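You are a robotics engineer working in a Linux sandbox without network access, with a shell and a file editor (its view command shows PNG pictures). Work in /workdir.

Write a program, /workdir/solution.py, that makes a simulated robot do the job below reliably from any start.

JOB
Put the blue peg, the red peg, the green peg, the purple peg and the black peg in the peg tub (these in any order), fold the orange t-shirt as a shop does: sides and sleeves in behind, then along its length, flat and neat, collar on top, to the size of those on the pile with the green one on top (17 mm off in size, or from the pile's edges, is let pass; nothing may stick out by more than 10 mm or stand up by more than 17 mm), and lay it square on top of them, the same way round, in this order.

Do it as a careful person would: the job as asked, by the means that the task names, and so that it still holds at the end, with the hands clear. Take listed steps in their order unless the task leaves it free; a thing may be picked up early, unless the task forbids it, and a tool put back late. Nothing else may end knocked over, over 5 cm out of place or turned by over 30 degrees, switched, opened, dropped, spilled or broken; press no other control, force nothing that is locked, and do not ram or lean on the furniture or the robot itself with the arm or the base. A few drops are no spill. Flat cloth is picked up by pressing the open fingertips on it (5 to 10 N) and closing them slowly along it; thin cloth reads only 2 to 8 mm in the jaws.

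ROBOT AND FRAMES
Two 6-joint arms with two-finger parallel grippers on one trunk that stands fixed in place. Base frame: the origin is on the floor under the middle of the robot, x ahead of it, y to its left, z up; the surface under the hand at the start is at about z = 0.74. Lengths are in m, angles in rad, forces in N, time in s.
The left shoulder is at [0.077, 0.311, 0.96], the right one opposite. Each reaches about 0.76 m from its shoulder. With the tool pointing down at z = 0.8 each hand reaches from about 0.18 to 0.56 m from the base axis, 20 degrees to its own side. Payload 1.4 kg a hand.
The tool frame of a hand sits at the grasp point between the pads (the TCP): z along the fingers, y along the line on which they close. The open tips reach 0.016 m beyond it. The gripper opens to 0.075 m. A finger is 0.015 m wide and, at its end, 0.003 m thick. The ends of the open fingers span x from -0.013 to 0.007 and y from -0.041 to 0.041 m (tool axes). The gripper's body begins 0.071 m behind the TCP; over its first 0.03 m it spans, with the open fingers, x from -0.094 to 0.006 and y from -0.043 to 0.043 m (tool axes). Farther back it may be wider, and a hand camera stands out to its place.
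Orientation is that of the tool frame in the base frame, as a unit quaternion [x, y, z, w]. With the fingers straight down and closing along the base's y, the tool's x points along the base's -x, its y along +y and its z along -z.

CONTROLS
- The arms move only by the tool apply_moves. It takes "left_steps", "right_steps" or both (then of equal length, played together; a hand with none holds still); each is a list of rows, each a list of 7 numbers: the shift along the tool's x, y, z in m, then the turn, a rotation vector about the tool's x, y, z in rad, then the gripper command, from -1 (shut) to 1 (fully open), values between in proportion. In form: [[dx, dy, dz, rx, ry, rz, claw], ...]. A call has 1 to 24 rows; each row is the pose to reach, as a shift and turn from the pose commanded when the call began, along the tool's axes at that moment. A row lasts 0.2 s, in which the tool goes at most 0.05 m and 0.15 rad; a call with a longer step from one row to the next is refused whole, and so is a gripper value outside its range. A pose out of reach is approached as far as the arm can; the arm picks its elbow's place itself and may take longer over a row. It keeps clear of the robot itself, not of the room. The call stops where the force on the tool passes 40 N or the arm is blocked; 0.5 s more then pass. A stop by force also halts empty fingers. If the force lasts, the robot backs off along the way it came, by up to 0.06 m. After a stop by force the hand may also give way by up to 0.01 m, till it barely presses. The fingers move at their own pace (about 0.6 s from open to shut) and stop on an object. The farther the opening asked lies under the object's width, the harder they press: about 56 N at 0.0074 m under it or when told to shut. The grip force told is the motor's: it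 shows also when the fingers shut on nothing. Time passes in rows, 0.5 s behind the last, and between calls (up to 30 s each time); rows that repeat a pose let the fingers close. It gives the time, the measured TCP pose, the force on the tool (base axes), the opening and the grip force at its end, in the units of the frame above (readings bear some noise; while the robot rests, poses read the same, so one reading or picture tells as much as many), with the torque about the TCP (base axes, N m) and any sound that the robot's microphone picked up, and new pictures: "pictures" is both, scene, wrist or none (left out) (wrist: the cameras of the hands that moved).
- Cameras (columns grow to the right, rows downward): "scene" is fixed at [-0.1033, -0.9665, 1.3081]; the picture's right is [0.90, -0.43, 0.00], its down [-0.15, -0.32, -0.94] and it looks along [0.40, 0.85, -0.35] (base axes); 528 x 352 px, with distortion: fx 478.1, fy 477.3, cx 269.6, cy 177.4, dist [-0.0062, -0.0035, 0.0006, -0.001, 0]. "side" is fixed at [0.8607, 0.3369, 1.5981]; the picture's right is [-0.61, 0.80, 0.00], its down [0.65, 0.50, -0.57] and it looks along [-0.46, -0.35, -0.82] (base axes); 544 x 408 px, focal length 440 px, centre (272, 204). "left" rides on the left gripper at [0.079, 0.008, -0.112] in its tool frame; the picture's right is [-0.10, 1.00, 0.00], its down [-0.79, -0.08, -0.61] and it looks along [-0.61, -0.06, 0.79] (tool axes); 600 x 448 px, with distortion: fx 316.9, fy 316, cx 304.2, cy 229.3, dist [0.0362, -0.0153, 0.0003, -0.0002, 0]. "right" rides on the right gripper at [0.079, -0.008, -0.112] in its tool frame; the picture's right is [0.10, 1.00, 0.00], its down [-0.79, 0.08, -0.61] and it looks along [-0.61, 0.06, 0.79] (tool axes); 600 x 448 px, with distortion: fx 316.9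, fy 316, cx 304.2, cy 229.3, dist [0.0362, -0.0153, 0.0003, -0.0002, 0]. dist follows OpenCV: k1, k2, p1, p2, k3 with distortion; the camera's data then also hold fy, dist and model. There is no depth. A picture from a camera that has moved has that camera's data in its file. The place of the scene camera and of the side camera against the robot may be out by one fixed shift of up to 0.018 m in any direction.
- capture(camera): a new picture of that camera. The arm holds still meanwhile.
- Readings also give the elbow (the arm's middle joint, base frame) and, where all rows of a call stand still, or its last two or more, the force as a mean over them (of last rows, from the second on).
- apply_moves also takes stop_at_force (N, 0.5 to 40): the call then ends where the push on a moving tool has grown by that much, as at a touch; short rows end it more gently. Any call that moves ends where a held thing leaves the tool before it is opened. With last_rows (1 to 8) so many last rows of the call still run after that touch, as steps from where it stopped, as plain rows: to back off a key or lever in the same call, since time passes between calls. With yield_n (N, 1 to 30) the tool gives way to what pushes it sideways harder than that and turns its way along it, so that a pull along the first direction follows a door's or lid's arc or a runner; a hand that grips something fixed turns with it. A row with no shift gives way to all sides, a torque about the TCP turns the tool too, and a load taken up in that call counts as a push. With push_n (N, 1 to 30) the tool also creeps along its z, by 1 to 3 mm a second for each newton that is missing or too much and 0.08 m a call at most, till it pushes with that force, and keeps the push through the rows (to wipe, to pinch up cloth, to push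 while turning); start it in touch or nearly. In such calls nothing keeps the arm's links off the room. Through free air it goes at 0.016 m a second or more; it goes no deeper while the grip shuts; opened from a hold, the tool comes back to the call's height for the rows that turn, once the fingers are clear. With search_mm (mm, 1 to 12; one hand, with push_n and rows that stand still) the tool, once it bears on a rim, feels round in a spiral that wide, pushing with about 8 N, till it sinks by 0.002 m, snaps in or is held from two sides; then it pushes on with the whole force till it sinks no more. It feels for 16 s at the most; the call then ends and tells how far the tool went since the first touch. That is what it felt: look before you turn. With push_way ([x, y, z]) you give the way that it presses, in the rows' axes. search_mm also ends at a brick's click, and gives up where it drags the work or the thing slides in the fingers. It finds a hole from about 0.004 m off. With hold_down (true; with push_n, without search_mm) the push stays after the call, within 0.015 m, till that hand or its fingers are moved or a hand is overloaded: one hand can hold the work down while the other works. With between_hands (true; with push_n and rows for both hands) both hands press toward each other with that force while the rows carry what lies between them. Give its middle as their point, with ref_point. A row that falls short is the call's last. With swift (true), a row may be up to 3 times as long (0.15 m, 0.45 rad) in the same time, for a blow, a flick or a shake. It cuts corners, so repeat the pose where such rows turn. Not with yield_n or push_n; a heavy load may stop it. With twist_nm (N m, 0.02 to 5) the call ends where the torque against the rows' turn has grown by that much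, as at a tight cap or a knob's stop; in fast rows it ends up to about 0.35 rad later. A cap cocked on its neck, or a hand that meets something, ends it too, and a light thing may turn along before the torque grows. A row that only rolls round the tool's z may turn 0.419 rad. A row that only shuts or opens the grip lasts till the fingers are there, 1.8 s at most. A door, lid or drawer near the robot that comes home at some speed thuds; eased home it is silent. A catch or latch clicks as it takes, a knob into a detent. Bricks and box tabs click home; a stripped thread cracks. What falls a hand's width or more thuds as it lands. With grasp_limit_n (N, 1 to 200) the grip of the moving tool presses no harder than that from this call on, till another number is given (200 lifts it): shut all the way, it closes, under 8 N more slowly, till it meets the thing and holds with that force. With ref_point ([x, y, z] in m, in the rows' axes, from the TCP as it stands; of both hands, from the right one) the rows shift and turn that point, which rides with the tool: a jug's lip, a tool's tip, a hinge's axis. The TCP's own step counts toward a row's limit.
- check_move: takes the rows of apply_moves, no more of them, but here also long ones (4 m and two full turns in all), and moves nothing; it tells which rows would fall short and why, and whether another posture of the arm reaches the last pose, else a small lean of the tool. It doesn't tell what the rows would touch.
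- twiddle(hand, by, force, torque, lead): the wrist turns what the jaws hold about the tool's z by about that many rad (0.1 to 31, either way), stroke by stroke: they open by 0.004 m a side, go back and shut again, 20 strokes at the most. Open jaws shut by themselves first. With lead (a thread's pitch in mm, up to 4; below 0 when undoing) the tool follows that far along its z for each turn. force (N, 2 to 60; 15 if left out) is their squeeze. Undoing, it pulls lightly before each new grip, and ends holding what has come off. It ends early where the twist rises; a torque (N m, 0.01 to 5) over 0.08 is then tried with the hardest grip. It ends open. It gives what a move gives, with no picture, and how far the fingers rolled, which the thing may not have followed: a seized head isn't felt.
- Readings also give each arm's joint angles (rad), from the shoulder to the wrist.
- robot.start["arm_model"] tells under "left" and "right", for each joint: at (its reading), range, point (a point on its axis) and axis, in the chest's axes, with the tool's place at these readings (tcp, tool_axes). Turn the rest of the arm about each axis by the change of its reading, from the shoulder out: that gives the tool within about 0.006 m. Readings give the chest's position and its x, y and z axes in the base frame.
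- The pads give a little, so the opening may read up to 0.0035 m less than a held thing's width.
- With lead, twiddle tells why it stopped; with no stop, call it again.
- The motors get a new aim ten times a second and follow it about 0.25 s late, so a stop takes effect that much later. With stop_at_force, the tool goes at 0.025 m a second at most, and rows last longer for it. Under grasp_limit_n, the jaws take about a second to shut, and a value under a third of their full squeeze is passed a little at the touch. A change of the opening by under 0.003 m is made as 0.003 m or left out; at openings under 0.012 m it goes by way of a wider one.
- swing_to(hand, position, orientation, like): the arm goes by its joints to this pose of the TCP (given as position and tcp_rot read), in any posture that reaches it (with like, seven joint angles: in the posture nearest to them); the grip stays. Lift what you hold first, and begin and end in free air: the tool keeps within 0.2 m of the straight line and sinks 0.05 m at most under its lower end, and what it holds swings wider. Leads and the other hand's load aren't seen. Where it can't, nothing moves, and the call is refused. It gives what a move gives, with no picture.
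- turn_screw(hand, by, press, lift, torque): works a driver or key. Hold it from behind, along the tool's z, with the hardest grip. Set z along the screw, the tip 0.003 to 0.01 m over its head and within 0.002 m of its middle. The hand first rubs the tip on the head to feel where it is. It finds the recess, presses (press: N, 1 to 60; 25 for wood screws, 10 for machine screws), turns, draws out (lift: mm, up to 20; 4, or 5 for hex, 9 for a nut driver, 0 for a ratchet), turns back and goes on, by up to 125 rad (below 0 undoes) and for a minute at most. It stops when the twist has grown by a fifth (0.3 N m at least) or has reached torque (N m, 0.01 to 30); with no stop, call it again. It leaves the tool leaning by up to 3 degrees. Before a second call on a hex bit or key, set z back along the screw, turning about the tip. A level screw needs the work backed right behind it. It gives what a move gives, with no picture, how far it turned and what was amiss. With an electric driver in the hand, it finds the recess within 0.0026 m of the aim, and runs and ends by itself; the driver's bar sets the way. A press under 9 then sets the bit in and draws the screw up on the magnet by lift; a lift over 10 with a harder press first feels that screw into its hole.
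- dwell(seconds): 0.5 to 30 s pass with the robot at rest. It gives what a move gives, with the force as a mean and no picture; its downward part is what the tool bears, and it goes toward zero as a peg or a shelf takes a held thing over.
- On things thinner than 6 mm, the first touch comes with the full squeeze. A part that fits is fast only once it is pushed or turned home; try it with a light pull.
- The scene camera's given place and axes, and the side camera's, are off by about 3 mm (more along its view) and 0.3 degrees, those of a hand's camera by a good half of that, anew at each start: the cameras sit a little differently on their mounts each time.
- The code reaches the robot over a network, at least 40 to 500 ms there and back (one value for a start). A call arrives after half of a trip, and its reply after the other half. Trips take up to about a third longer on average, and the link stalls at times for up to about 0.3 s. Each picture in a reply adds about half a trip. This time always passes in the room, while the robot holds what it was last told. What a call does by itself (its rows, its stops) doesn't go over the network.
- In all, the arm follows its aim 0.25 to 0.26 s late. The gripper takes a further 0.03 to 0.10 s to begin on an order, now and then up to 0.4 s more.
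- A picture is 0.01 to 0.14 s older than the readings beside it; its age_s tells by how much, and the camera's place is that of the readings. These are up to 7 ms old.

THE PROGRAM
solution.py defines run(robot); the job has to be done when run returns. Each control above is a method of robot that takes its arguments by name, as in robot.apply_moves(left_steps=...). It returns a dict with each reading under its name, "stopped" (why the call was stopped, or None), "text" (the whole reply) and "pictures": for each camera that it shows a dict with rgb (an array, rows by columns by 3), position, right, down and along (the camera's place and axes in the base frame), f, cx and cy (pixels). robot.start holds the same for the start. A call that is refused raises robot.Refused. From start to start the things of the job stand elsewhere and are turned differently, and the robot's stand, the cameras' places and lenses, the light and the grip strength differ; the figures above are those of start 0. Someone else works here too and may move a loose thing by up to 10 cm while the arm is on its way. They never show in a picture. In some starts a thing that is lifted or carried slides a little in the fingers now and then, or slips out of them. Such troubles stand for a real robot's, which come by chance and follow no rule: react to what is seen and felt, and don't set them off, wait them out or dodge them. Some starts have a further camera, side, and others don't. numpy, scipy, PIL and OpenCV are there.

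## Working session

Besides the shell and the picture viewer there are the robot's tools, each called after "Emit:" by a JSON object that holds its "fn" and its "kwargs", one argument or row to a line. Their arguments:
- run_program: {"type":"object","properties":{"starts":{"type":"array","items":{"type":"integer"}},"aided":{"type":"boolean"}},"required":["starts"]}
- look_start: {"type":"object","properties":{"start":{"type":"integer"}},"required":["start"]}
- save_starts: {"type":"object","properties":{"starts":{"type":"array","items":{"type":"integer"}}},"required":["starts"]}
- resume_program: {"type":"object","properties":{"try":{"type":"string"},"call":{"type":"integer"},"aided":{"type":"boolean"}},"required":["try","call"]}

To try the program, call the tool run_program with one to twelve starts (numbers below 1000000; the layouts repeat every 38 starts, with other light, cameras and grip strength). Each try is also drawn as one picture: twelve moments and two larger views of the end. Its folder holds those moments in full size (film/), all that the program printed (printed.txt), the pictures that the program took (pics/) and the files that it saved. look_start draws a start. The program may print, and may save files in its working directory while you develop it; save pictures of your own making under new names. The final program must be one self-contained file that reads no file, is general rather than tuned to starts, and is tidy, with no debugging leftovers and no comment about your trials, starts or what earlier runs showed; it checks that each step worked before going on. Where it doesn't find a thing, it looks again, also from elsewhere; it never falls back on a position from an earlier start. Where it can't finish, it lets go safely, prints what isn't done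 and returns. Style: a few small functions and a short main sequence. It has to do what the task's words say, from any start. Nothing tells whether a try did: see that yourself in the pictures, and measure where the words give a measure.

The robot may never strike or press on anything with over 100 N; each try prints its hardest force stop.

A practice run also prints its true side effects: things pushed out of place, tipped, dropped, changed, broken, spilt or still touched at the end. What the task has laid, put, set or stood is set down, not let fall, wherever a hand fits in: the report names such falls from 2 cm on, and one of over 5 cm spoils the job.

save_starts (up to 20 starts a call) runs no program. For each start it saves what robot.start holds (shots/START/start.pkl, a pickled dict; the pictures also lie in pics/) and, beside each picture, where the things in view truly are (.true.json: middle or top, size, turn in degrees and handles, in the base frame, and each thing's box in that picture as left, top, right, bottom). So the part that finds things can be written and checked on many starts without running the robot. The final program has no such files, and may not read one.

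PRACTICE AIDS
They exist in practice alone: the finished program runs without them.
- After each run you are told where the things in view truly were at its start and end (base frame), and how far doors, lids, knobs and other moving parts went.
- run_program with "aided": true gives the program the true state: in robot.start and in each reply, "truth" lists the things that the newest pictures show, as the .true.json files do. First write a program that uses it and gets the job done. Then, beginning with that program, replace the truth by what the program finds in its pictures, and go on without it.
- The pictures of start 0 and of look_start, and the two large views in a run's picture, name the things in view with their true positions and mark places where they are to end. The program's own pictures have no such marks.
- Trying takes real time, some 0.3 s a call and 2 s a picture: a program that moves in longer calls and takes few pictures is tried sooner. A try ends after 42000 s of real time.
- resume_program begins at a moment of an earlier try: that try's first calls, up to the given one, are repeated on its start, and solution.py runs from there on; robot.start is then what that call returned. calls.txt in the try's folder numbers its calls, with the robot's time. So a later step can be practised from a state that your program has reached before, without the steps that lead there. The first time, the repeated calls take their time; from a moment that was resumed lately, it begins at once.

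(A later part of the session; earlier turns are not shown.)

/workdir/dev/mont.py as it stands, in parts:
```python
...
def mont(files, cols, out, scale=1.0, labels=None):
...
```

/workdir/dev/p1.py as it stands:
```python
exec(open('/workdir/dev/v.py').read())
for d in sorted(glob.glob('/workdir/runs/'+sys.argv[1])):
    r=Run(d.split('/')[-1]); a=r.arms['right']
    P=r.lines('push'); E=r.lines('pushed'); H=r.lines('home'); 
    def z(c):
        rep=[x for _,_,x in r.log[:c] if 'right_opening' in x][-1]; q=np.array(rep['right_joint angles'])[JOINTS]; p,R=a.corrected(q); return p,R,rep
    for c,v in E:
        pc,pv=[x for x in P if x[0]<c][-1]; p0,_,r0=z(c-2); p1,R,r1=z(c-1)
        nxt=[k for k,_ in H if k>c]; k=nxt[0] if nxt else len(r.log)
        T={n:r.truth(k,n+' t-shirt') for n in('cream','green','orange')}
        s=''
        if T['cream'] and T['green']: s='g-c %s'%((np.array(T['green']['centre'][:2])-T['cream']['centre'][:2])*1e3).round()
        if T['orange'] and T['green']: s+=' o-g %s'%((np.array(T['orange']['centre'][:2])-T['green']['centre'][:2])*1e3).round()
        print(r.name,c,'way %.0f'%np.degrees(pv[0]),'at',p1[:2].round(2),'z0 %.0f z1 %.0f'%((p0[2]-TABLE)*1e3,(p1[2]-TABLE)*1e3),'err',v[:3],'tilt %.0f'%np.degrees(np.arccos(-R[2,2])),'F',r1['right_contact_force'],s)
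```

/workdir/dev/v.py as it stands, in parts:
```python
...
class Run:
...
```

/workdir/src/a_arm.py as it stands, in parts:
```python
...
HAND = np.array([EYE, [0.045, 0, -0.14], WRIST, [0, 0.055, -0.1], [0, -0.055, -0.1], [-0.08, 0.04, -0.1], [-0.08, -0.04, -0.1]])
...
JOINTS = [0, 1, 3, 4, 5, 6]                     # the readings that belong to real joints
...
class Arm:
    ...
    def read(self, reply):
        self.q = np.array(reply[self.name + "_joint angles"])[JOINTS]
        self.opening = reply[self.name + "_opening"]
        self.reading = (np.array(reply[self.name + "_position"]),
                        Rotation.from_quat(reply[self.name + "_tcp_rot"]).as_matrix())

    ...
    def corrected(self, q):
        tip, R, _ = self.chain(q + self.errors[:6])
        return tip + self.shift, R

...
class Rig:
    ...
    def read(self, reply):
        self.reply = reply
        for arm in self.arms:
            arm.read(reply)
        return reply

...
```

View /workdir/dev/a.png

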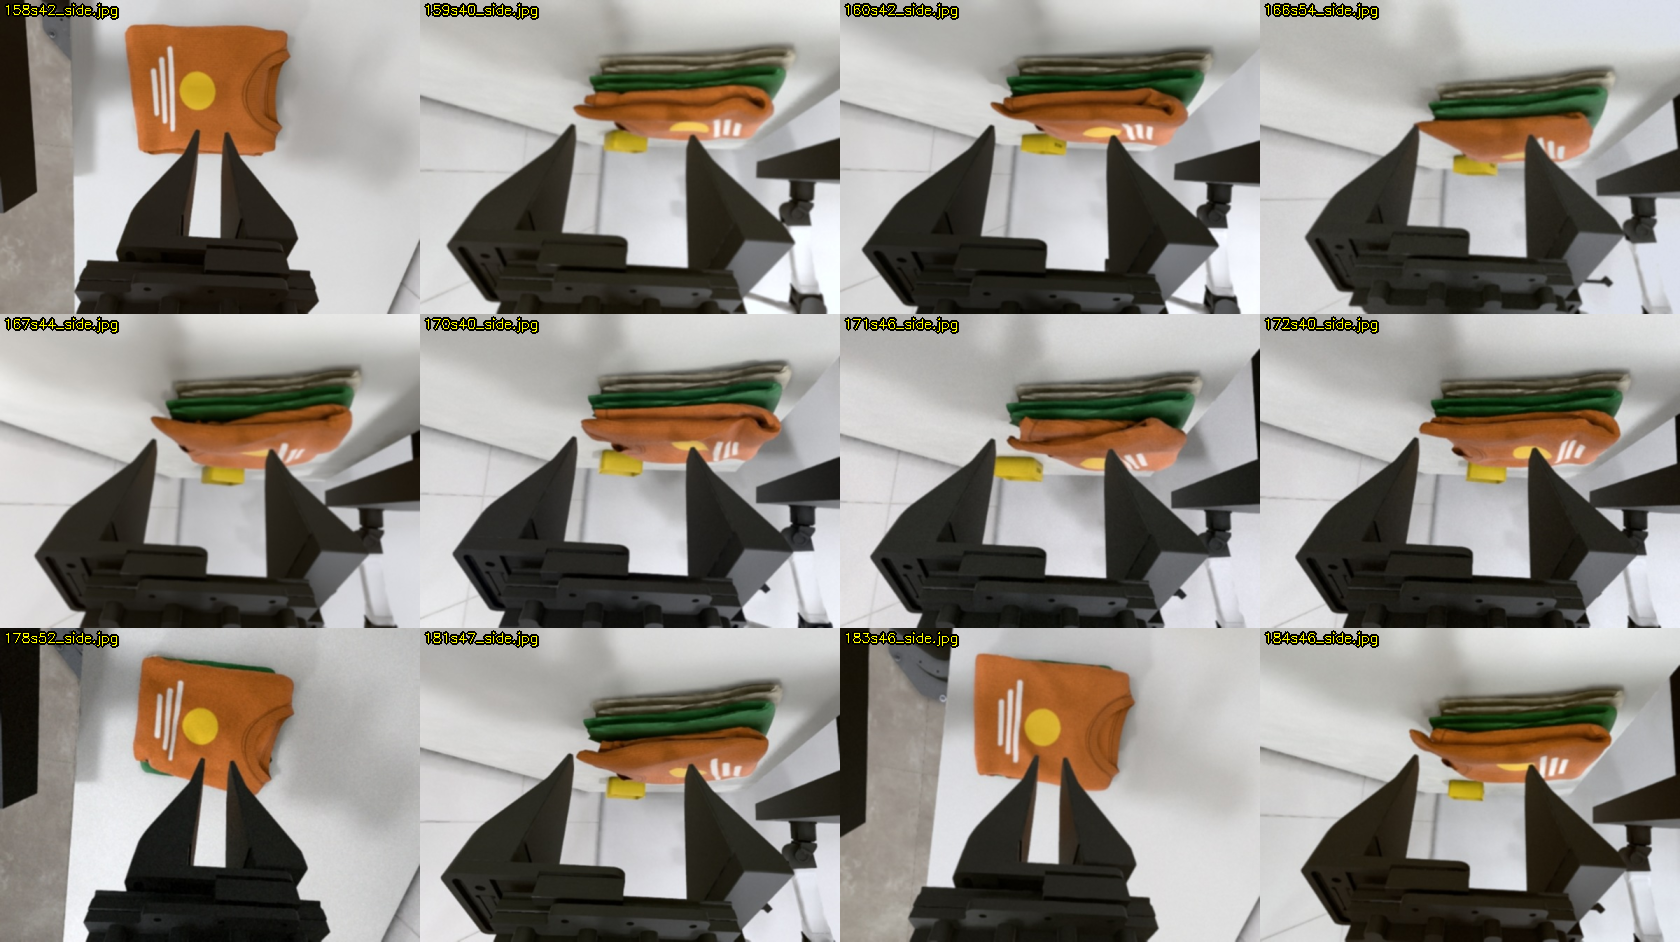

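```bash
cd /workdir; python dev/p1.py '020*'; for s in 166 171; do python - <<E
exec(open('/workdir/dev/v.py').read())
r=Run('020_start$s'); a=r.arms['right']
lo,hi={'166':(378,389),'171':(366,375)}['$s']
print(r.name)
for i in range(lo-1,hi):
    n,kw,rep=r.log[i]
    if 'right_opening' in rep:
        q=np.array(rep['right_joint angles'])[JOINTS]; p,R=a.corrected(q)
        print(i+1,n,len(kw.get('right_steps',[])),'tip',p.round(3),'q',np.degrees(q).round(0),'F',rep['right_contact_force'],'T',rep['right_wrist_torque'],'elbow',rep['right_elbow'],rep['stopped'])
        print('     hand balls',((p+HAND@R.T)).round(2).tolist())
E
done
```

```text
020_158 327 way -90 at [ 0.42 -0.34] z0 10 z1 9 err [-1.8, 2.3, -6.7] tilt 22 F [4.4, 2.6, -2.9] g-c [1. 2.] o-g [-7.  3.]
020_158 345 way -90 at [ 0.42 -0.55] z0 15 z1 15 err [8.8, -4.4, 13.8] tilt 23 F [-4.8, 4.7, 6.7] g-c [-1. -1.] o-g [-8.  2.]
020_158 359 way 0 at [ 0.38 -0.63] z0 18 z1 17 err [9.9, -10.0, 13.0] tilt 47 F [-4.5, 2.8, 5.4] g-c [ 2. -6.] o-g [-7.  4.]
020_159 316 way -90 at [ 0.37 -0.32] z0 8 z1 9 err [-4.8, 0.8, -3.3] tilt 21 F [2.9, 2.2, -1.3] g-c [ 1. -5.] o-g [ 3. -7.]
020_159 329 way -90 at [ 0.45 -0.45] z0 11 z1 11 err [0.1, 1.9, -5.3] tilt 45 F [-4.2, 1.2, 1.7] g-c [ 2. -2.] o-g [ 3. -7.]
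020_160 339 way -90 at [ 0.37 -0.33] z0 10 z1 9 err [-2.3, 1.2, -3.6] tilt 22 F [3.5, 1.7, -2.0] g-c [ 1. -5.] o-g [ 2. -3.]
020_160 355 way -90 at [ 0.52 -0.51] z0 10 z1 13 err [5.6, -1.5, 4.0] tilt 22 F [-5.1, 2.6, 3.5] g-c [ 0. -7.] o-g [-1. -3.]
020_166 372 way -90 at [ 0.37 -0.35] z0 8 z1 8 err [-5.9, -13.3, -1.3] tilt 23 F [2.9, 1.6, -1.5] g-c [ 1. -7.] o-g [2. 3.]
020_166 388 way -90 at [ 0.37 -0.34] z0 17 z1 17 err [-0.1, 0.4, -0.0] tilt 40 F [-0.4, -1.0, 1.2] g-c [ 1. -7.] o-g [2. 3.]
020_166 403 way -90 at [ 0.38 -0.34] z0 14 z1 15 err [-0.1, -0.3, 0.1] tilt 40 F [-2.9, -1.6, 0.8] g-c [ 1. -7.] o-g [2. 3.]
020_166 418 way -90 at [ 0.38 -0.34] z0 14 z1 14 err [-0.1, 0.1, -0.1] tilt 40 F [-1.6, -0.6, 0.2] g-c [ 1. -7.] o-g [2. 3.]
020_166 432 way -90 at [ 0.38 -0.33] z0 15 z1 15 err [0.0, 0.0, 0.0] tilt 41 F [-2.2, 0.0, 1.0] g-c [ 1. -7.] o-g [2. 3.]
020_166 445 way -90 at [ 0.38 -0.34] z0 14 z1 14 err [-0.7, -0.4, 0.3] tilt 37 F [-2.6, -1.0, 0.0] g-c [ 1. -7.] o-g [2. 3.]
020_166 460 way -90 at [ 0.38 -0.34] z0 14 z1 14 err [-0.2, 0.4, 0.8] tilt 40 F [-2.6, -1.2, 0.7] g-c [ 1. -7.] o-g [2. 3.]
020_166 475 way -90 at [ 0.38 -0.34] z0 15 z1 15 err [0.4, 0.5, -0.2] tilt 40 F [-2.3, -0.9, 0.3] g-c [ 1. -7.] o-g [2. 3.]
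020_167 346 way -90 at [ 0.44 -0.27] z0 9 z1 9 err [-1.1, 2.8, -5.3] tilt 22 F [5.0, 2.2, -1.5] g-c [ 1. -2.] o-g [ 6. -5.]
020_167 363 way -90 at [ 0.35 -0.47] z0 13 z1 14 err [1.1, -1.0, 4.4] tilt 23 F [3.1, 2.4, 1.4] g-c [ 0. -3.] o-g [ 7. -3.]
020_170 348 way -90 at [ 0.37 -0.32] z0 8 z1 9 err [-8.1, 0.6, -6.7] tilt 22 F [3.2, 2.4, -3.2] g-c [  0. -10.] o-g [-8. -5.]
020_170 363 way -90 at [ 0.44 -0.49] z0 14 z1 14 err [12.5, -0.0, 13.2] tilt 24 F [-3.8, 4.6, 7.9] g-c [ -1. -10.] o-g [-8. -6.]
020_170 378 way -90 at [ 0.5  -0.59] z0 9 z1 12 err [6.5, 1.9, 3.5] tilt 22 F [-5.4, 2.6, 1.3] g-c [-1. -4.] o-g [-9. -2.]
020_171 360 way -90 at [ 0.37 -0.31] z0 7 z1 7 err [0.5, -6.1, -1.5] tilt 22 F [1.9, 2.8, -1.8] g-c [ 2. -4.] o-g [-16.   3.]
020_171 374 way -90 at [ 0.38 -0.32] z0 11 z1 11 err [0.7, 0.9, 0.7] tilt 36 F [-2.9, 1.6, 6.6] g-c [ 2. -4.] o-g [-16.   3.]
020_171 389 way -90 at [ 0.38 -0.32] z0 10 z1 10 err [0.8, 0.7, 0.8] tilt 35 F [-2.7, 1.8, 6.7] g-c [ 2. -4.] o-g [-16.   3.]
020_171 404 way -90 at [ 0.38 -0.32] z0 11 z1 11 err [0.6, 1.0, 0.9] tilt 36 F [-1.8, 1.9, 7.5] g-c [ 2. -4.] o-g [-16.   3.]
020_171 419 way -90 at [ 0.38 -0.31] z0 10 z1 11 err [0.6, 0.7, 0.8] tilt 35 F [-2.0, 1.4, 5.6] g-c [ 2. -4.] o-g [-16.   3.]
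020_171 434 way -90 at [ 0.38 -0.31] z0 11 z1 11 err [-0.4, 0.2, 0.1] tilt 35 F [-2.8, 1.2, 5.2] g-c [ 2. -4.] o-g [-16.   3.]
020_171 449 way -90 at [ 0.38 -0.32] z0 11 z1 11 err [0.3, 0.7, 0.6] tilt 36 F [-3.0, 1.5, 7.1] g-c [ 2. -4.] o-g [-16.   3.]
020_171 464 way -90 at [ 0.38 -0.32] z0 11 z1 12 err [0.6, -1.9, 1.6] tilt 38 F [0.7, 0.6, 2.6] g-c [ 2. -4.] o-g [-16.   3.]
020_172 315 way -90 at [ 0.38 -0.32] z0 10 z1 9 err [-3.1, 0.2, -2.6] tilt 22 F [2.7, 3.0, -2.9] g-c [ 2. -3.] o-g [-3. -8.]
020_172 327 way -90 at [ 0.43 -0.42] z0 11 z1 11 err [-0.1, -0.2, -2.3] tilt 46 F [-3.0, 1.0, 2.5] g-c [1. 0.] o-g [-2. -9.]
020_172 338 way -90 at [ 0.52 -0.5 ] z0 18 z1 18 err [13.0, 0.8, 16.3] tilt 47 F [-3.8, 2.8, 5.0] g-c [ 0. -8.] o-g [-4. -8.]
020_178 387 way -90 at [ 0.39 -0.37] z0 13 z1 13 err [0.4, -0.3, 4.2] tilt 23 F [2.6, 4.0, 2.8] g-c [ 1. -6.] o-g [-5. -6.]
020_178 405 way -90 at [ 0.51 -0.57] z0 19 z1 19 err [7.8, -5.3, 17.5] tilt 24 F [-4.3, 3.9, 5.8] g-c [  6. -82.] o-g [-8. -7.]
020_178 419 way -90 at [ 0.53 -0.64] z0 17 z1 18 err [11.5, -9.3, 16.9] tilt 25 F [-5.5, 5.8, 7.7] g-c [-22. -77.] o-g [-10.  -4.]
020_181 320 way -90 at [ 0.36 -0.29] z0 10 z1 9 err [-15.1, -5.9, -9.2] tilt 23 F [2.4, 2.3, -2.3] g-c [ 1. -6.] o-g [-2. -1.]
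020_181 337 way -90 at [ 0.51 -0.47] z0 13 z1 15 err [2.2, -6.8, 14.2] tilt 25 F [-4.3, 2.8, 6.4] g-c [  0. -12.] o-g [-3. -1.]
020_183 308 way -90 at [ 0.41 -0.31] z0 10 z1 9 err [-1.0, 1.9, -4.2] tilt 22 F [2.7, 2.1, -1.3] g-c [-1. -7.] o-g [-4. -4.]
020_183 323 way -90 at [ 0.44 -0.53] z0 16 z1 17 err [12.8, -4.4, 14.1] tilt 48 F [-4.0, 3.5, 7.1] g-c [ 1. -7.] o-g [-3. -5.]
020_183 333 way -90 at [ 0.55 -0.6 ] z0 16 z1 19 err [14.8, 1.5, 18.0] tilt 46 F [-5.8, 3.7, 2.5] g-c [0. 1.] o-g [-5. -2.]
020_184 336 way -90 at [ 0.34 -0.3 ] z0 10 z1 8 err [-7.2, -0.3, -2.1] tilt 22 F [1.7, 3.0, -1.3] g-c [7. 2.] o-g [14.  5.]
020_184 353 way -90 at [ 0.63 -0.35] z0 18 z1 18 err [13.3, 6.6, 15.6] tilt 46 F [-7.1, -0.2, 4.0] g-c [1. 1.] o-g [ 11. -10.]
020_166
378 apply_moves 13 tip [ 0.356 -0.325  0.772] q [ 13.  25. 132.  19. 132.  69.] F [0.2, 0.2, 2.1] T [0.04, 0.11, 0.06] elbow [0.1898, -0.269, 1.198] None
     hand balls [[0.29, -0.19, 0.81], [0.3, -0.21, 0.84], [0.32, -0.24, 0.93], [0.38, -0.24, 0.84], [0.28, -0.29, 0.85], [0.39, -0.29, 0.9], [0.32, -0.33, 0.9]]
379 apply_moves 3 tip [ 0.366 -0.341  0.755] q [ 10.  30. 132.  12. 133.  63.] F [-8.6, 7.0, 18.6] T [0.44, -0.67, 0.23] elbow [0.2081, -0.2729, 1.189] None
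     hand balls [[0.3, -0.21, 0.79], [0.31, -0.22, 0.82], [0.33, -0.25, 0.91], [0.39, -0.25, 0.82], [0.29, -0.3, 0.83], [0.4, -0.31, 0.88], [0.33, -0.34, 0.89]]
380 apply_moves 1 tip [ 0.367 -0.342  0.755] q [ 10.  30. 132.  11. 133.  62.] F [-16.9, 12.0, 30.5] T [0.63, -1.09, 0.52] elbow [0.209, -0.274, 1.1891] None
     hand balls [[0.3, -0.21, 0.79], [0.31, -0.23, 0.82], [0.33, -0.25, 0.91], [0.39, -0.25, 0.82], [0.29, -0.3, 0.83], [0.41, -0.31, 0.88], [0.33, -0.35, 0.89]]
381 apply_moves 1 tip [ 0.367 -0.342  0.755] q [ 10.  30. 132.  11. 133.  62.] F [-17.9, 12.9, 32.0] T [0.62, -1.16, 0.67] elbow [0.209, -0.274, 1.1891] None
     hand balls [[0.3, -0.21, 0.79], [0.31, -0.23, 0.82], [0.33, -0.25, 0.91], [0.39, -0.25, 0.82], [0.29, -0.3, 0.83], [0.4, -0.31, 0.88], [0.33, -0.35, 0.89]]
382 apply_moves 1 tip [ 0.366 -0.342  0.755] q [ 10.  30. 132.  11. 133.  61.] F [-2.1, 0.8, 5.6] T [0.23, -0.34, 0.15] elbow [0.2081, -0.274, 1.1899] stopped in row 1 (right hand): the force on the tool passed its limit at 42 N (the readings are from after the stop); the commanded pose is now the measured one
     hand balls [[0.3, -0.21, 0.79], [0.31, -0.23, 0.82], [0.33, -0.25, 0.91], [0.39, -0.25, 0.82], [0.29, -0.3, 0.83], [0.4, -0.31, 0.88], [0.33, -0.35, 0.89]]
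383 swing_to 0 tip [ 0.366 -0.342  0.755] q [ 10.  30. 132.  11. 133.  61.] F [-2.8, 1.2, 3.8] T [0.15, -0.24, 0.07] elbow [0.2081, -0.274, 1.1899] None
     hand balls [[0.3, -0.21, 0.79], [0.31, -0.23, 0.82], [0.33, -0.25, 0.91], [0.39, -0.25, 0.82], [0.29, -0.3, 0.83], [0.4, -0.31, 0.88], [0.33, -0.35, 0.89]]
384 swing_to 0 tip [ 0.366 -0.341  0.755] q [ 10.  30. 132.  11. 133.  61.] F [-2.2, 1.4, 3.3] T [0.18, -0.23, 0.05] elbow [0.2082, -0.273, 1.19] None
     hand balls [[0.3, -0.21, 0.79], [0.31, -0.23, 0.82], [0.33, -0.25, 0.91], [0.39, -0.25, 0.82], [0.29, -0.3, 0.83], [0.4, -0.31, 0.88], [0.33, -0.35, 0.89]]
385 apply_moves 3 tip [ 0.37  -0.344  0.756] q [  8.  29. 131.  11. 129.  56.] F [-17.8, 12.2, 29.9] T [0.76, -1.05, 0.62] elbow [0.2071, -0.2788, 1.1911] None
     hand balls [[0.3, -0.22, 0.8], [0.31, -0.23, 0.83], [0.34, -0.26, 0.92], [0.39, -0.26, 0.83], [0.3, -0.31, 0.84], [0.41, -0.31, 0.88], [0.34, -0.35, 0.89]]
386 apply_moves 3 tip [ 0.371 -0.343  0.757] q [  7.  28. 131.  11. 127.  54.] F [0.1, -0.1, 0.8] T [0.02, 0.02, 0.05] elbow [0.205, -0.2821, 1.192] stopped in row 2 (right hand): the force on the tool passed its limit at 50 N (the readings are from after the stop); the commanded pose is now the measured one
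     hand balls [[0.3, -0.22, 0.8], [0.31, -0.24, 0.84], [0.34, -0.26, 0.92], [0.39, -0.26, 0.83], [0.3, -0.32, 0.84], [0.41, -0.31, 0.88], [0.35, -0.36, 0.89]]
387 swing_to 0 tip [ 0.371 -0.342  0.757] q [  8.  28. 131.  11. 127.  54.] F [-0.4, -1.0, 1.2] T [0.02, 0.07, 0.08] elbow [0.204, -0.2809, 1.192] None
     hand balls [[0.3, -0.22, 0.8], [0.31, -0.23, 0.84], [0.34, -0.26, 0.92], [0.39, -0.25, 0.83], [0.3, -0.31, 0.84], [0.41, -0.31, 0.88], [0.35, -0.36, 0.89]]
388 swing_to 0 tip [ 0.371 -0.343  0.757] q [  7.  28. 131.  11. 127.  54.] F [0.8, 0.3, -0.4] T [0.0, 0.0, -0.06] elbow [0.204, -0.2809, 1.192] None
     hand balls [[0.3, -0.22, 0.8], [0.31, -0.23, 0.84], [0.34, -0.26, 0.92], [0.39, -0.26, 0.83], [0.3, -0.32, 0.84], [0.41, -0.31, 0.88], [0.35, -0.36, 0.89]]
020_171
366 apply_moves 13 tip [ 0.364 -0.289  0.777] q [ 25.  20. 135.  21. 136.  90.] F [-0.3, -0.2, 1.6] T [0.05, 0.08, 0.02] elbow [0.1619, -0.252, 1.207] None
     hand balls [[0.3, -0.15, 0.81], [0.31, -0.17, 0.85], [0.33, -0.2, 0.94], [0.39, -0.2, 0.85], [0.29, -0.25, 0.85], [0.4, -0.26, 0.9], [0.33, -0.29, 0.91]]
367 apply_moves 3 tip [ 0.377 -0.31   0.751] q [ 20.  26. 137.   8. 137.  82.] F [-3.0, 3.2, 8.2] T [0.13, -0.1, 0.07] elbow [0.1868, -0.2539, 1.198] None
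     hand balls [[0.31, -0.18, 0.78], [0.32, -0.19, 0.82], [0.34, -0.22, 0.91], [0.4, -0.22, 0.82], [0.3, -0.27, 0.82], [0.41, -0.28, 0.88], [0.34, -0.31, 0.88]]
368 apply_moves 1 tip [ 0.378 -0.311  0.751] q [ 20.  26. 137.   7. 137.  82.] F [-6.3, 1.9, 8.2] T [0.15, -0.09, 0.07] elbow [0.1868, -0.2539, 1.198] None
     hand balls [[0.31, -0.18, 0.78], [0.32, -0.19, 0.82], [0.34, -0.22, 0.91], [0.4, -0.22, 0.82], [0.3, -0.27, 0.82], [0.41, -0.28, 0.88], [0.34, -0.31, 0.88]]
369 apply_moves 1 tip [ 0.378 -0.311  0.751] q [ 20.  26. 137.   7. 137.  81.] F [-6.9, 2.1, 7.4] T [0.03, -0.05, 0.17] elbow [0.1868, -0.2539, 1.198] None
     hand balls [[0.31, -0.18, 0.78], [0.32, -0.19, 0.82], [0.34, -0.22, 0.91], [0.4, -0.22, 0.82], [0.3, -0.27, 0.82], [0.41, -0.28, 0.88], [0.34, -0.31, 0.88]]
370 apply_moves 1 tip [ 0.378 -0.312  0.751] q [ 20.  26. 137.   7. 137.  82.] F [-9.7, 0.8, 7.5] T [0.07, -0.16, 0.21] elbow [0.1869, -0.2549, 1.1979] None
     hand balls [[0.31, -0.18, 0.78], [0.32, -0.19, 0.82], [0.34, -0.22, 0.91], [0.4, -0.22, 0.82], [0.3, -0.27, 0.82], [0.41, -0.28, 0.88], [0.34, -0.31, 0.88]]
371 apply_moves 2 tip [ 0.38  -0.315  0.751] q [ 17.  24. 138.   5. 134.  75.] F [-8.6, 10.9, 16.3] T [0.3, -0.27, 0.46] elbow [0.183, -0.262, 1.2011] None
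     hand balls [[0.31, -0.19, 0.79], [0.32, -0.2, 0.82], [0.34, -0.23, 0.91], [0.4, -0.23, 0.82], [0.3, -0.28, 0.83], [0.42, -0.29, 0.88], [0.35, -0.32, 0.88]]
372 apply_moves 3 tip [ 0.382 -0.315  0.751] q [ 13.  22. 138.   3. 126.  65.] F [-1.6, 2.6, 7.0] T [0.24, -0.21, 0.21] elbow [0.1758, -0.2742, 1.2049] stopped in row 3 (right hand): the force on the tool passed its limit at 42 N (the readings are from after the stop); the commanded pose is now the measured one
     hand balls [[0.31, -0.2, 0.81], [0.32, -0.21, 0.84], [0.35, -0.25, 0.92], [0.4, -0.23, 0.83], [0.31, -0.29, 0.83], [0.42, -0.29, 0.88], [0.36, -0.34, 0.88]]
373 swing_to 0 tip [ 0.382 -0.315  0.751] q [ 13.  22. 138.   3. 126.  65.] F [-2.9, 1.6, 6.6] T [0.22, -0.08, 0.22] elbow [0.1758, -0.2742, 1.2049] None
     hand balls [[0.31, -0.2, 0.81], [0.32, -0.21, 0.84], [0.35, -0.25, 0.92], [0.4, -0.23, 0.83], [0.31, -0.29, 0.83], [0.42, -0.29, 0.88], [0.36, -0.34, 0.88]]
374 swing_to 0 tip [ 0.382 -0.314  0.751] q [ 13.  22. 138.   3. 126.  65.] F [-2.7, 0.1, 4.3] T [0.17, -0.2, 0.08] elbow [0.175, -0.273, 1.2049] None
     hand balls [[0.31, -0.19, 0.81], [0.32, -0.21, 0.84], [0.35, -0.25, 0.92], [0.4, -0.23, 0.83], [0.31, -0.29, 0.84], [0.43, -0.29, 0.88], [0.36, -0.34, 0.88]]
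```

```bash
cd /workdir; cat > dev/v5.py <<'E'
exec(open('/workdir/dev/v.py').read())
F=[];L=[]
for spec in sys.argv[2:]:
    s,i=spec.split(':')
    d=glob.glob('/workdir/runs/*_start'+s)[-1] if '_' not in s else '/workdir/runs/'+s
    f=sorted(glob.glob(d+'/s*_'+sys.argv[1]+'.jpg'))[int(i)]
    F.append(cv2.imread(f)); L.append(spec)
mont(F,3,'/workdir/dev/a.png',0.95,L)
E
python dev/v5.py pushed 178:0 178:1 178:2 170:1 181:1 158:1 183:1 183:2 172:2; ls old; grep -l "push_back" old/*/c_cloth.py
```

```text
016
017
019
a_arm.py
b_see.py
c_cloth.py
c_pegs.py
old/017/c_cloth.py
old/019/c_cloth.py
```

View /workdir/dev/a.png

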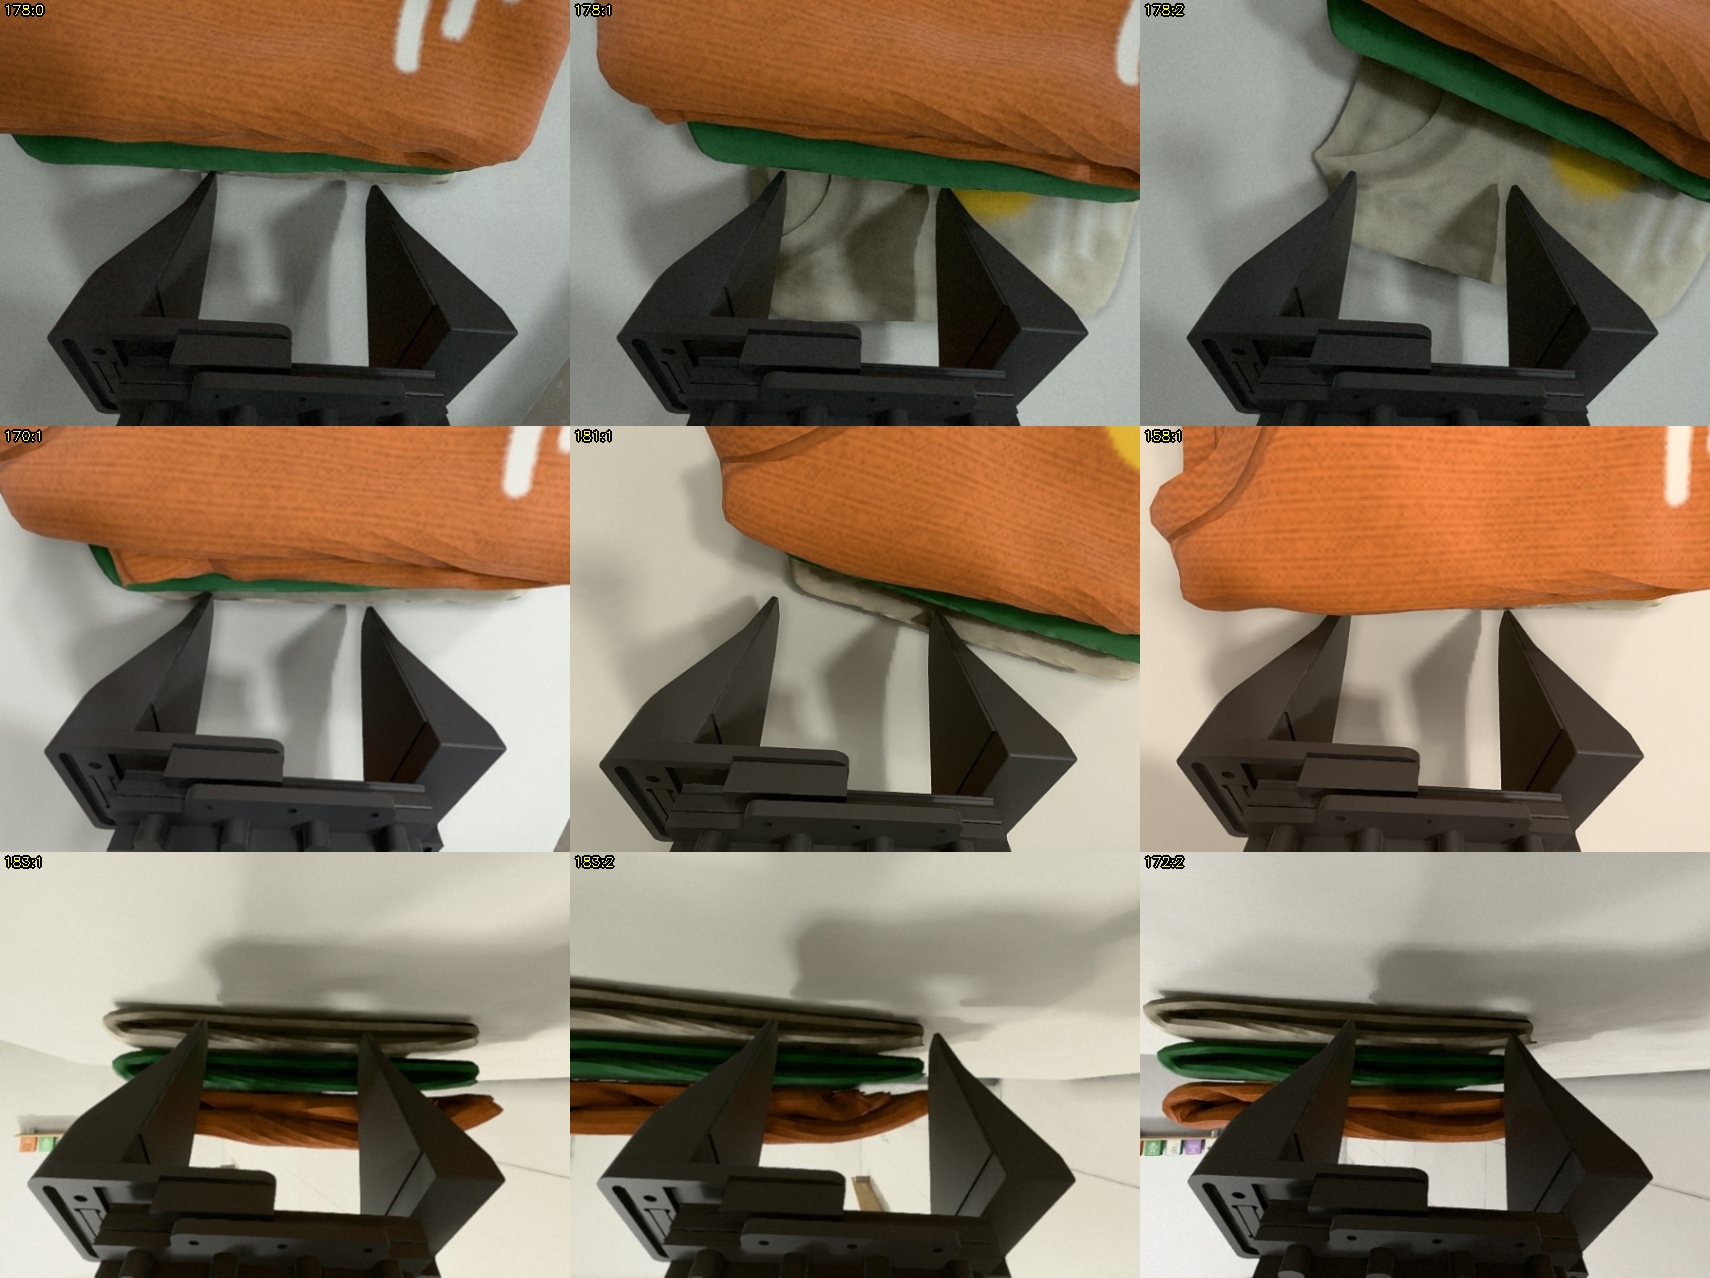

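```bash
cd /workdir; cat dev/p3.py; python dev/p3.py 020_start178 right 378 420; python dev/p3.py 020_start183 right 310 334
```

```text
exec(open('/workdir/dev/v.py').read())
def track(r,hand):
    a=r.arms[hand]; p=np.array(r.st[hand+'_position']); R=Rotation.from_quat(r.st[hand+'_tcp_rot']).as_matrix(); out=[]
    a0=Arm(r.st,hand,{})
    for i,(n,kw,x) in enumerate(r.log):
        if n=='swing_to' and kw['hand']==hand: p=np.array(kw['position']); R=Rotation.from_quat(kw['orientation']).as_matrix()
        if n=='apply_moves' and hand+'_steps' in kw:
            row=np.array(kw[hand+'_steps'][-1]); p=p+R@row[:3]; R=R@rot(row[3:6])
            q=np.array(x[hand+'_joint angles'])[JOINTS]; qc=a0.solve(p+R@TIP,R,margin=-1)
            out.append((i+1,p.copy(),(np.array(x[hand+'_position'])-p)*1e3,np.degrees(qc-q) if qc is not None else None,x))
    return out
if __name__=='__main__':
    r=Run(sys.argv[1]); lo,hi=int(sys.argv[3]),int(sys.argv[4])
    for c,p,e,dq,x in track(r,sys.argv[2]):
        if lo<=c<=hi: print(c,p.round(3),e.round(0),None if dq is None else dq.round(1),x[sys.argv[2]+'_contact_force'],x['text'][:int(sys.argv[5]) if len(sys.argv)>5 else 0].replace('\n',' | '))
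378 [ 0.352 -0.143  0.785] [-1.  2.  9.] [ 0.2  1.   1.1 -2.2  1.2 -0.6] [-0.2, 0.6, 1.8] 
379 [ 0.356 -0.172  0.757] [-1.  7. 10.] [-0.3  1.6  0.7 -1.8  1.2 -1. ] [0.1, 0.8, 2.7] 
380 [ 0.365 -0.166  0.758] [-8.  0.  5.] [-0.3  1.4 -0.7 -1.4  1.1 -0.7] [-2.0, -3.0, 1.8] 
381 [ 0.364 -0.191  0.767] [-8.  2. -9.] [-0.4 -2.   0.9 -1.4  1.3 -1. ] [3.2, 3.5, -1.4] 
382 [ 0.366 -0.228  0.773] [-10.   3. -10.] [-0.6 -2.   0.7 -1.3  1.7 -1.5] [1.9, 3.3, -1.4] 
383 [ 0.369 -0.265  0.776] [-9.  4. -9.] [-0.5 -1.9  0.7 -1.4  1.6 -1.6] [1.4, 3.5, -1.8] 
384 [ 0.373 -0.302  0.777] [-6.  5. -6.] [-0.6 -1.4  0.9 -1.7  1.2 -1.5] [1.6, 2.8, 0.4] 
385 [ 0.378 -0.338  0.777] [-3.  5. -3.] [-0.9 -1.   0.9 -1.4  0.3 -1.7] [2.2, 3.0, 0.1] 
386 [ 0.385 -0.372  0.773] [1. 2. 2.] [-0.9 -0.7  1.1 -1.3 -1.5 -1.4] [2.6, 4.0, 2.8] 
387 [ 0.381 -0.396  0.758] [11.  1. 17.] [-1.1  2.   1.2 -1.3 -2.1 -1.5] [-0.5, 3.4, 7.3] 
389 [ 0.372 -0.373  0.783] [ 7. -1. -5.] [ 0.2 -1.9  0.8  1.7 -0.5  1.5] [2.9, -0.1, -2.3] 
390 [ 0.353 -0.442  0.961] [-2. -2.  1.] [-0.4  1.5 -1.6  1.4 -1.4  1.6] [-4.8, 2.4, -2.2] 
391 [ 0.352 -0.479  1.023] [-3. -2. -0.] [-0.2  1.1 -1.   1.1 -1.3  1.7] [-2.7, 3.4, -3.1] 
393 [ 0.398 -0.405  0.917] [-4.  3. -8.] [ 0.4 -1.6  0.6 -1.4  1.5 -1.5] [5.0, -0.7, -0.1] 
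394 [ 0.418 -0.347  0.791] [-3.  1.  6.] [ 0.1  1.4  0.3 -2.3  1.  -1. ] [0.7, -0.2, 2.0] 
395 [ 0.426 -0.372  0.762] [-2.  2.  6.] [-0.4  1.1  0.1 -1.8 -0.2 -1. ] [-1.8, -0.4, 1.7] 
396 [ 0.433 -0.373  0.765] [-6.  3.  4.] [-0.6  1.1 -0.7 -1.4 -0.2 -0.7] [-2.8, 0.2, 2.2] 
397 [ 0.429 -0.374  0.765] [-1.  3.  3.] [-0.5  1.1 -1.3  1.2 -0.2 -0.7] [-4.6, 0.6, 1.4] 
398 [ 0.431 -0.374  0.767] [-0.  3.  4.] [-0.5  1.1 -1.2  1.2 -0.2 -0.7] [-4.0, -0.3, 1.3] 
399 [ 0.446 -0.393  0.769] [-9.  2.  6.] [-0.6  1.6 -0.9 -2.1 -0.7 -1.2] [-5.2, 1.1, 3.5] 
400 [ 0.453 -0.428  0.765] [ 3.  3. 13.] [-0.9  2.1 -1.1  0.8 -1.1 -0.8] [-4.5, 2.3, 4.4] 
401 [ 0.466 -0.464  0.762] [ 5.  3. 18.] [-0.9  2.6 -0.8  0.3 -1.5 -0.8] [-3.6, 3.6, 6.2] 
402 [ 0.477 -0.5    0.76 ] [ 8. -1. 23.] [-0.6  3.  -0.6  0.6 -1.6 -0.4] [-4.2, 1.2, 6.2] 
403 [ 0.486 -0.537  0.76 ] [11. -3. 25.] [-0.7  2.8 -0.7  1.7 -1.7 -0.6] [-4.9, 1.6, 4.0] 
404 [ 0.494 -0.575  0.76 ] [10. -0. 25.] [-0.9  3.  -1.2  1.7 -1.7 -0.8] [-4.3, 3.9, 5.8] 
405 [ 0.497 -0.6    0.76 ] [10. -2. 25.] [-0.7  2.7 -0.6  1.2 -1.6 -0.7] [-5.9, 4.5, 3.8] 
407 [ 0.513 -0.58   0.802] [ -5.  -2. -16.] [ 0.4 -1.4 -1.4  2.1 -0.6  1.2] [-2.4, 0.6, -2.1] 
408 [ 0.386 -0.612  0.98 ] [ -0.  -3. -20.] [-0.4 -1.7 -1.5  1.6 -1.4  1.6] [0.6, 0.1, -3.3] 
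409 [ 0.341 -0.604  1.048] [  2.  -6. -11.] [-0.3 -1.8  0.9  0.4 -1.3  1.2] [3.8, -6.2, 2.2] 
411 [ 0.435 -0.599  0.915] [-1.  3. 16.] [ 0.4  1.8  0.8 -1.4  1.5 -1.5] [-0.8, -0.5, 1.3] 
412 [ 0.513 -0.554  0.789] [ 0. -0. 14.] [ 0.3  1.5  0.9 -2.1  1.  -0.9] [0.4, 0.1, 2.7] 
413 [ 0.52  -0.586  0.768] [-6.  8. 15.] [-0.8  2.9 -2.1 -2.  -0.2 -0.9] [-6.6, 4.9, 4.4] 
414 [ 0.52  -0.591  0.76 ] [-2.  7. 23.] [-0.8  3.6 -1.5 -2.4 -0.6 -0.8] [-6.8, 4.9, 7.2] 
415 [ 0.505 -0.584  0.741] [13. -0. 41.] [-0.8  3.8  1.6 -2.9 -1.2 -0.8] [-1.6, 4.4, 9.4] 
416 [ 0.503 -0.582  0.738] [15. -2. 43.] [-1.   3.7  2.1 -3.1 -2.3 -0.8] [1.0, 4.1, 10.8] 
417 [ 0.506 -0.604  0.746] [11. -1. 37.] [-1.1  3.7 -0.  -0.6 -2.3 -1. ] [-4.8, 5.0, 8.3] 
418 [ 0.506 -0.642  0.739] [18. -5. 45.] [-1.2  4.2 -0.1  1.2 -3.  -0.7] [-5.5, 5.8, 7.7] 
419 [ 0.506 -0.667  0.737] [20. -8. 48.] [-1.   4.1  0.1  1.8 -3.2 -0.6] [-4.9, 5.5, 8.4] 
310 [ 0.423 -0.298  0.787] [ -3.   0. -14.] [-0.  -1.9 -0.6  1.6  0.6  1.9] [0.6, -0.7, -1.4] 
311 [ 0.353 -0.396  0.973] [  1.  -3. -13.] [-0.4 -1.7 -0.9  1.3 -1.2  1.6] [0.2, -0.3, -1.5] 
312 [ 0.347 -0.434  1.025] [ -0.  -2. -15.] [-0.6 -1.7 -1.   1.1 -1.3  1.8] [-0.3, 0.5, -1.5] 
314 [ 0.393 -0.285  0.78 ] [-1.  2.  8.] [-0.   1.1  1.  -2.6  0.9  0.6] [1.6, 1.5, 2.0] 
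315 [ 0.394 -0.314  0.751] [2. 6. 8.] [-0.5  1.2  1.  -2.4  1.2 -1.5] [0.6, 0.9, 1.6] 
316 [ 0.398 -0.315  0.751] [4. 7. 7.] [-0.6  1.2  0.9 -1.6  1.1 -0.7] [0.3, 1.5, 1.1] 
317 [ 0.409 -0.335  0.765] [-5.  5. -9.] [-0.7 -1.8  1.  -1.9  0.9 -1.5] [2.7, 2.9, -3.1] 
318 [ 0.41  -0.37   0.767] [-5.  3. -5.] [-0.7 -1.5  1.2 -2.7 -0.3 -1.9] [3.4, 2.9, 0.1] 
319 [ 0.413 -0.407  0.766] [-1.  3. -2.] [-0.7 -1.1  1.6 -2.7 -0.9 -1.9] [3.7, 2.9, 0.1] 
320 [ 0.408 -0.443  0.75 ] [10.  1. 15.] [-0.9  1.8  1.1 -1.8 -1.3 -1.7] [0.1, 2.1, 5.0] 
321 [ 0.427 -0.483  0.756] [-0.  3. 11.] [-0.9  2.  -0.5 -1.6 -1.5 -1.8] [-4.0, 2.6, 5.7] 
322 [ 0.432 -0.521  0.753] [ 3.  3. 14.] [-1.1  2.3 -0.6 -1.  -1.7 -1.6] [-4.0, 3.5, 7.1] 
323 [ 0.434 -0.533  0.754] [ 4.  3. 14.] [-1.1  2.3 -0.6 -0.8 -1.4 -1.3] [-4.2, 4.5, 5.6] 
325 [ 0.441 -0.511  0.788] [ -3.   2. -15.] [ 0.2 -2.  -0.9  2.6  1.1  1.6] [0.2, -0.1, -2.4] 
326 [ 0.327 -0.545  1.049] [  3.  -9. -15.] [-0.3 -1.5 -1.1  2.3 -2.3 -1.5] [-0.8, 1.5, -2.7] 
328 [ 0.47  -0.471  0.78 ] [-1.  3.  7.] [ 0.1  1.3  0.6 -2.7  1.2  1. ] [0.2, -0.2, 2.1] 
329 [ 0.49  -0.5    0.758] [-8.  5.  4.] [-0.5  1.6 -1.2 -1.9 -0.8 -1.2] [-4.6, 1.4, 1.9] 
330 [ 0.494 -0.519  0.757] [-3.  5.  7.] [-0.7  1.6 -1.3 -0.6 -1.  -1.4] [-4.8, 2.6, 2.4] 
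331 [ 0.51  -0.555  0.754] [12.  5. 13.] [-0.7  1.9 -1.1  2.1  1.2  1.1] [-5.3, 1.7, 3.4] 
332 [ 0.528 -0.591  0.75 ] [15.  4. 20.] [-0.9  2.5 -1.1  2.4  0.7  1.5] [-5.8, 3.7, 2.5] 
333 [ 0.542 -0.63   0.747] [20.  4. 25.] [-1.1  2.9 -1.1  2.8  0.5  1.1] [-5.6, 4.3, 3.1] 
```

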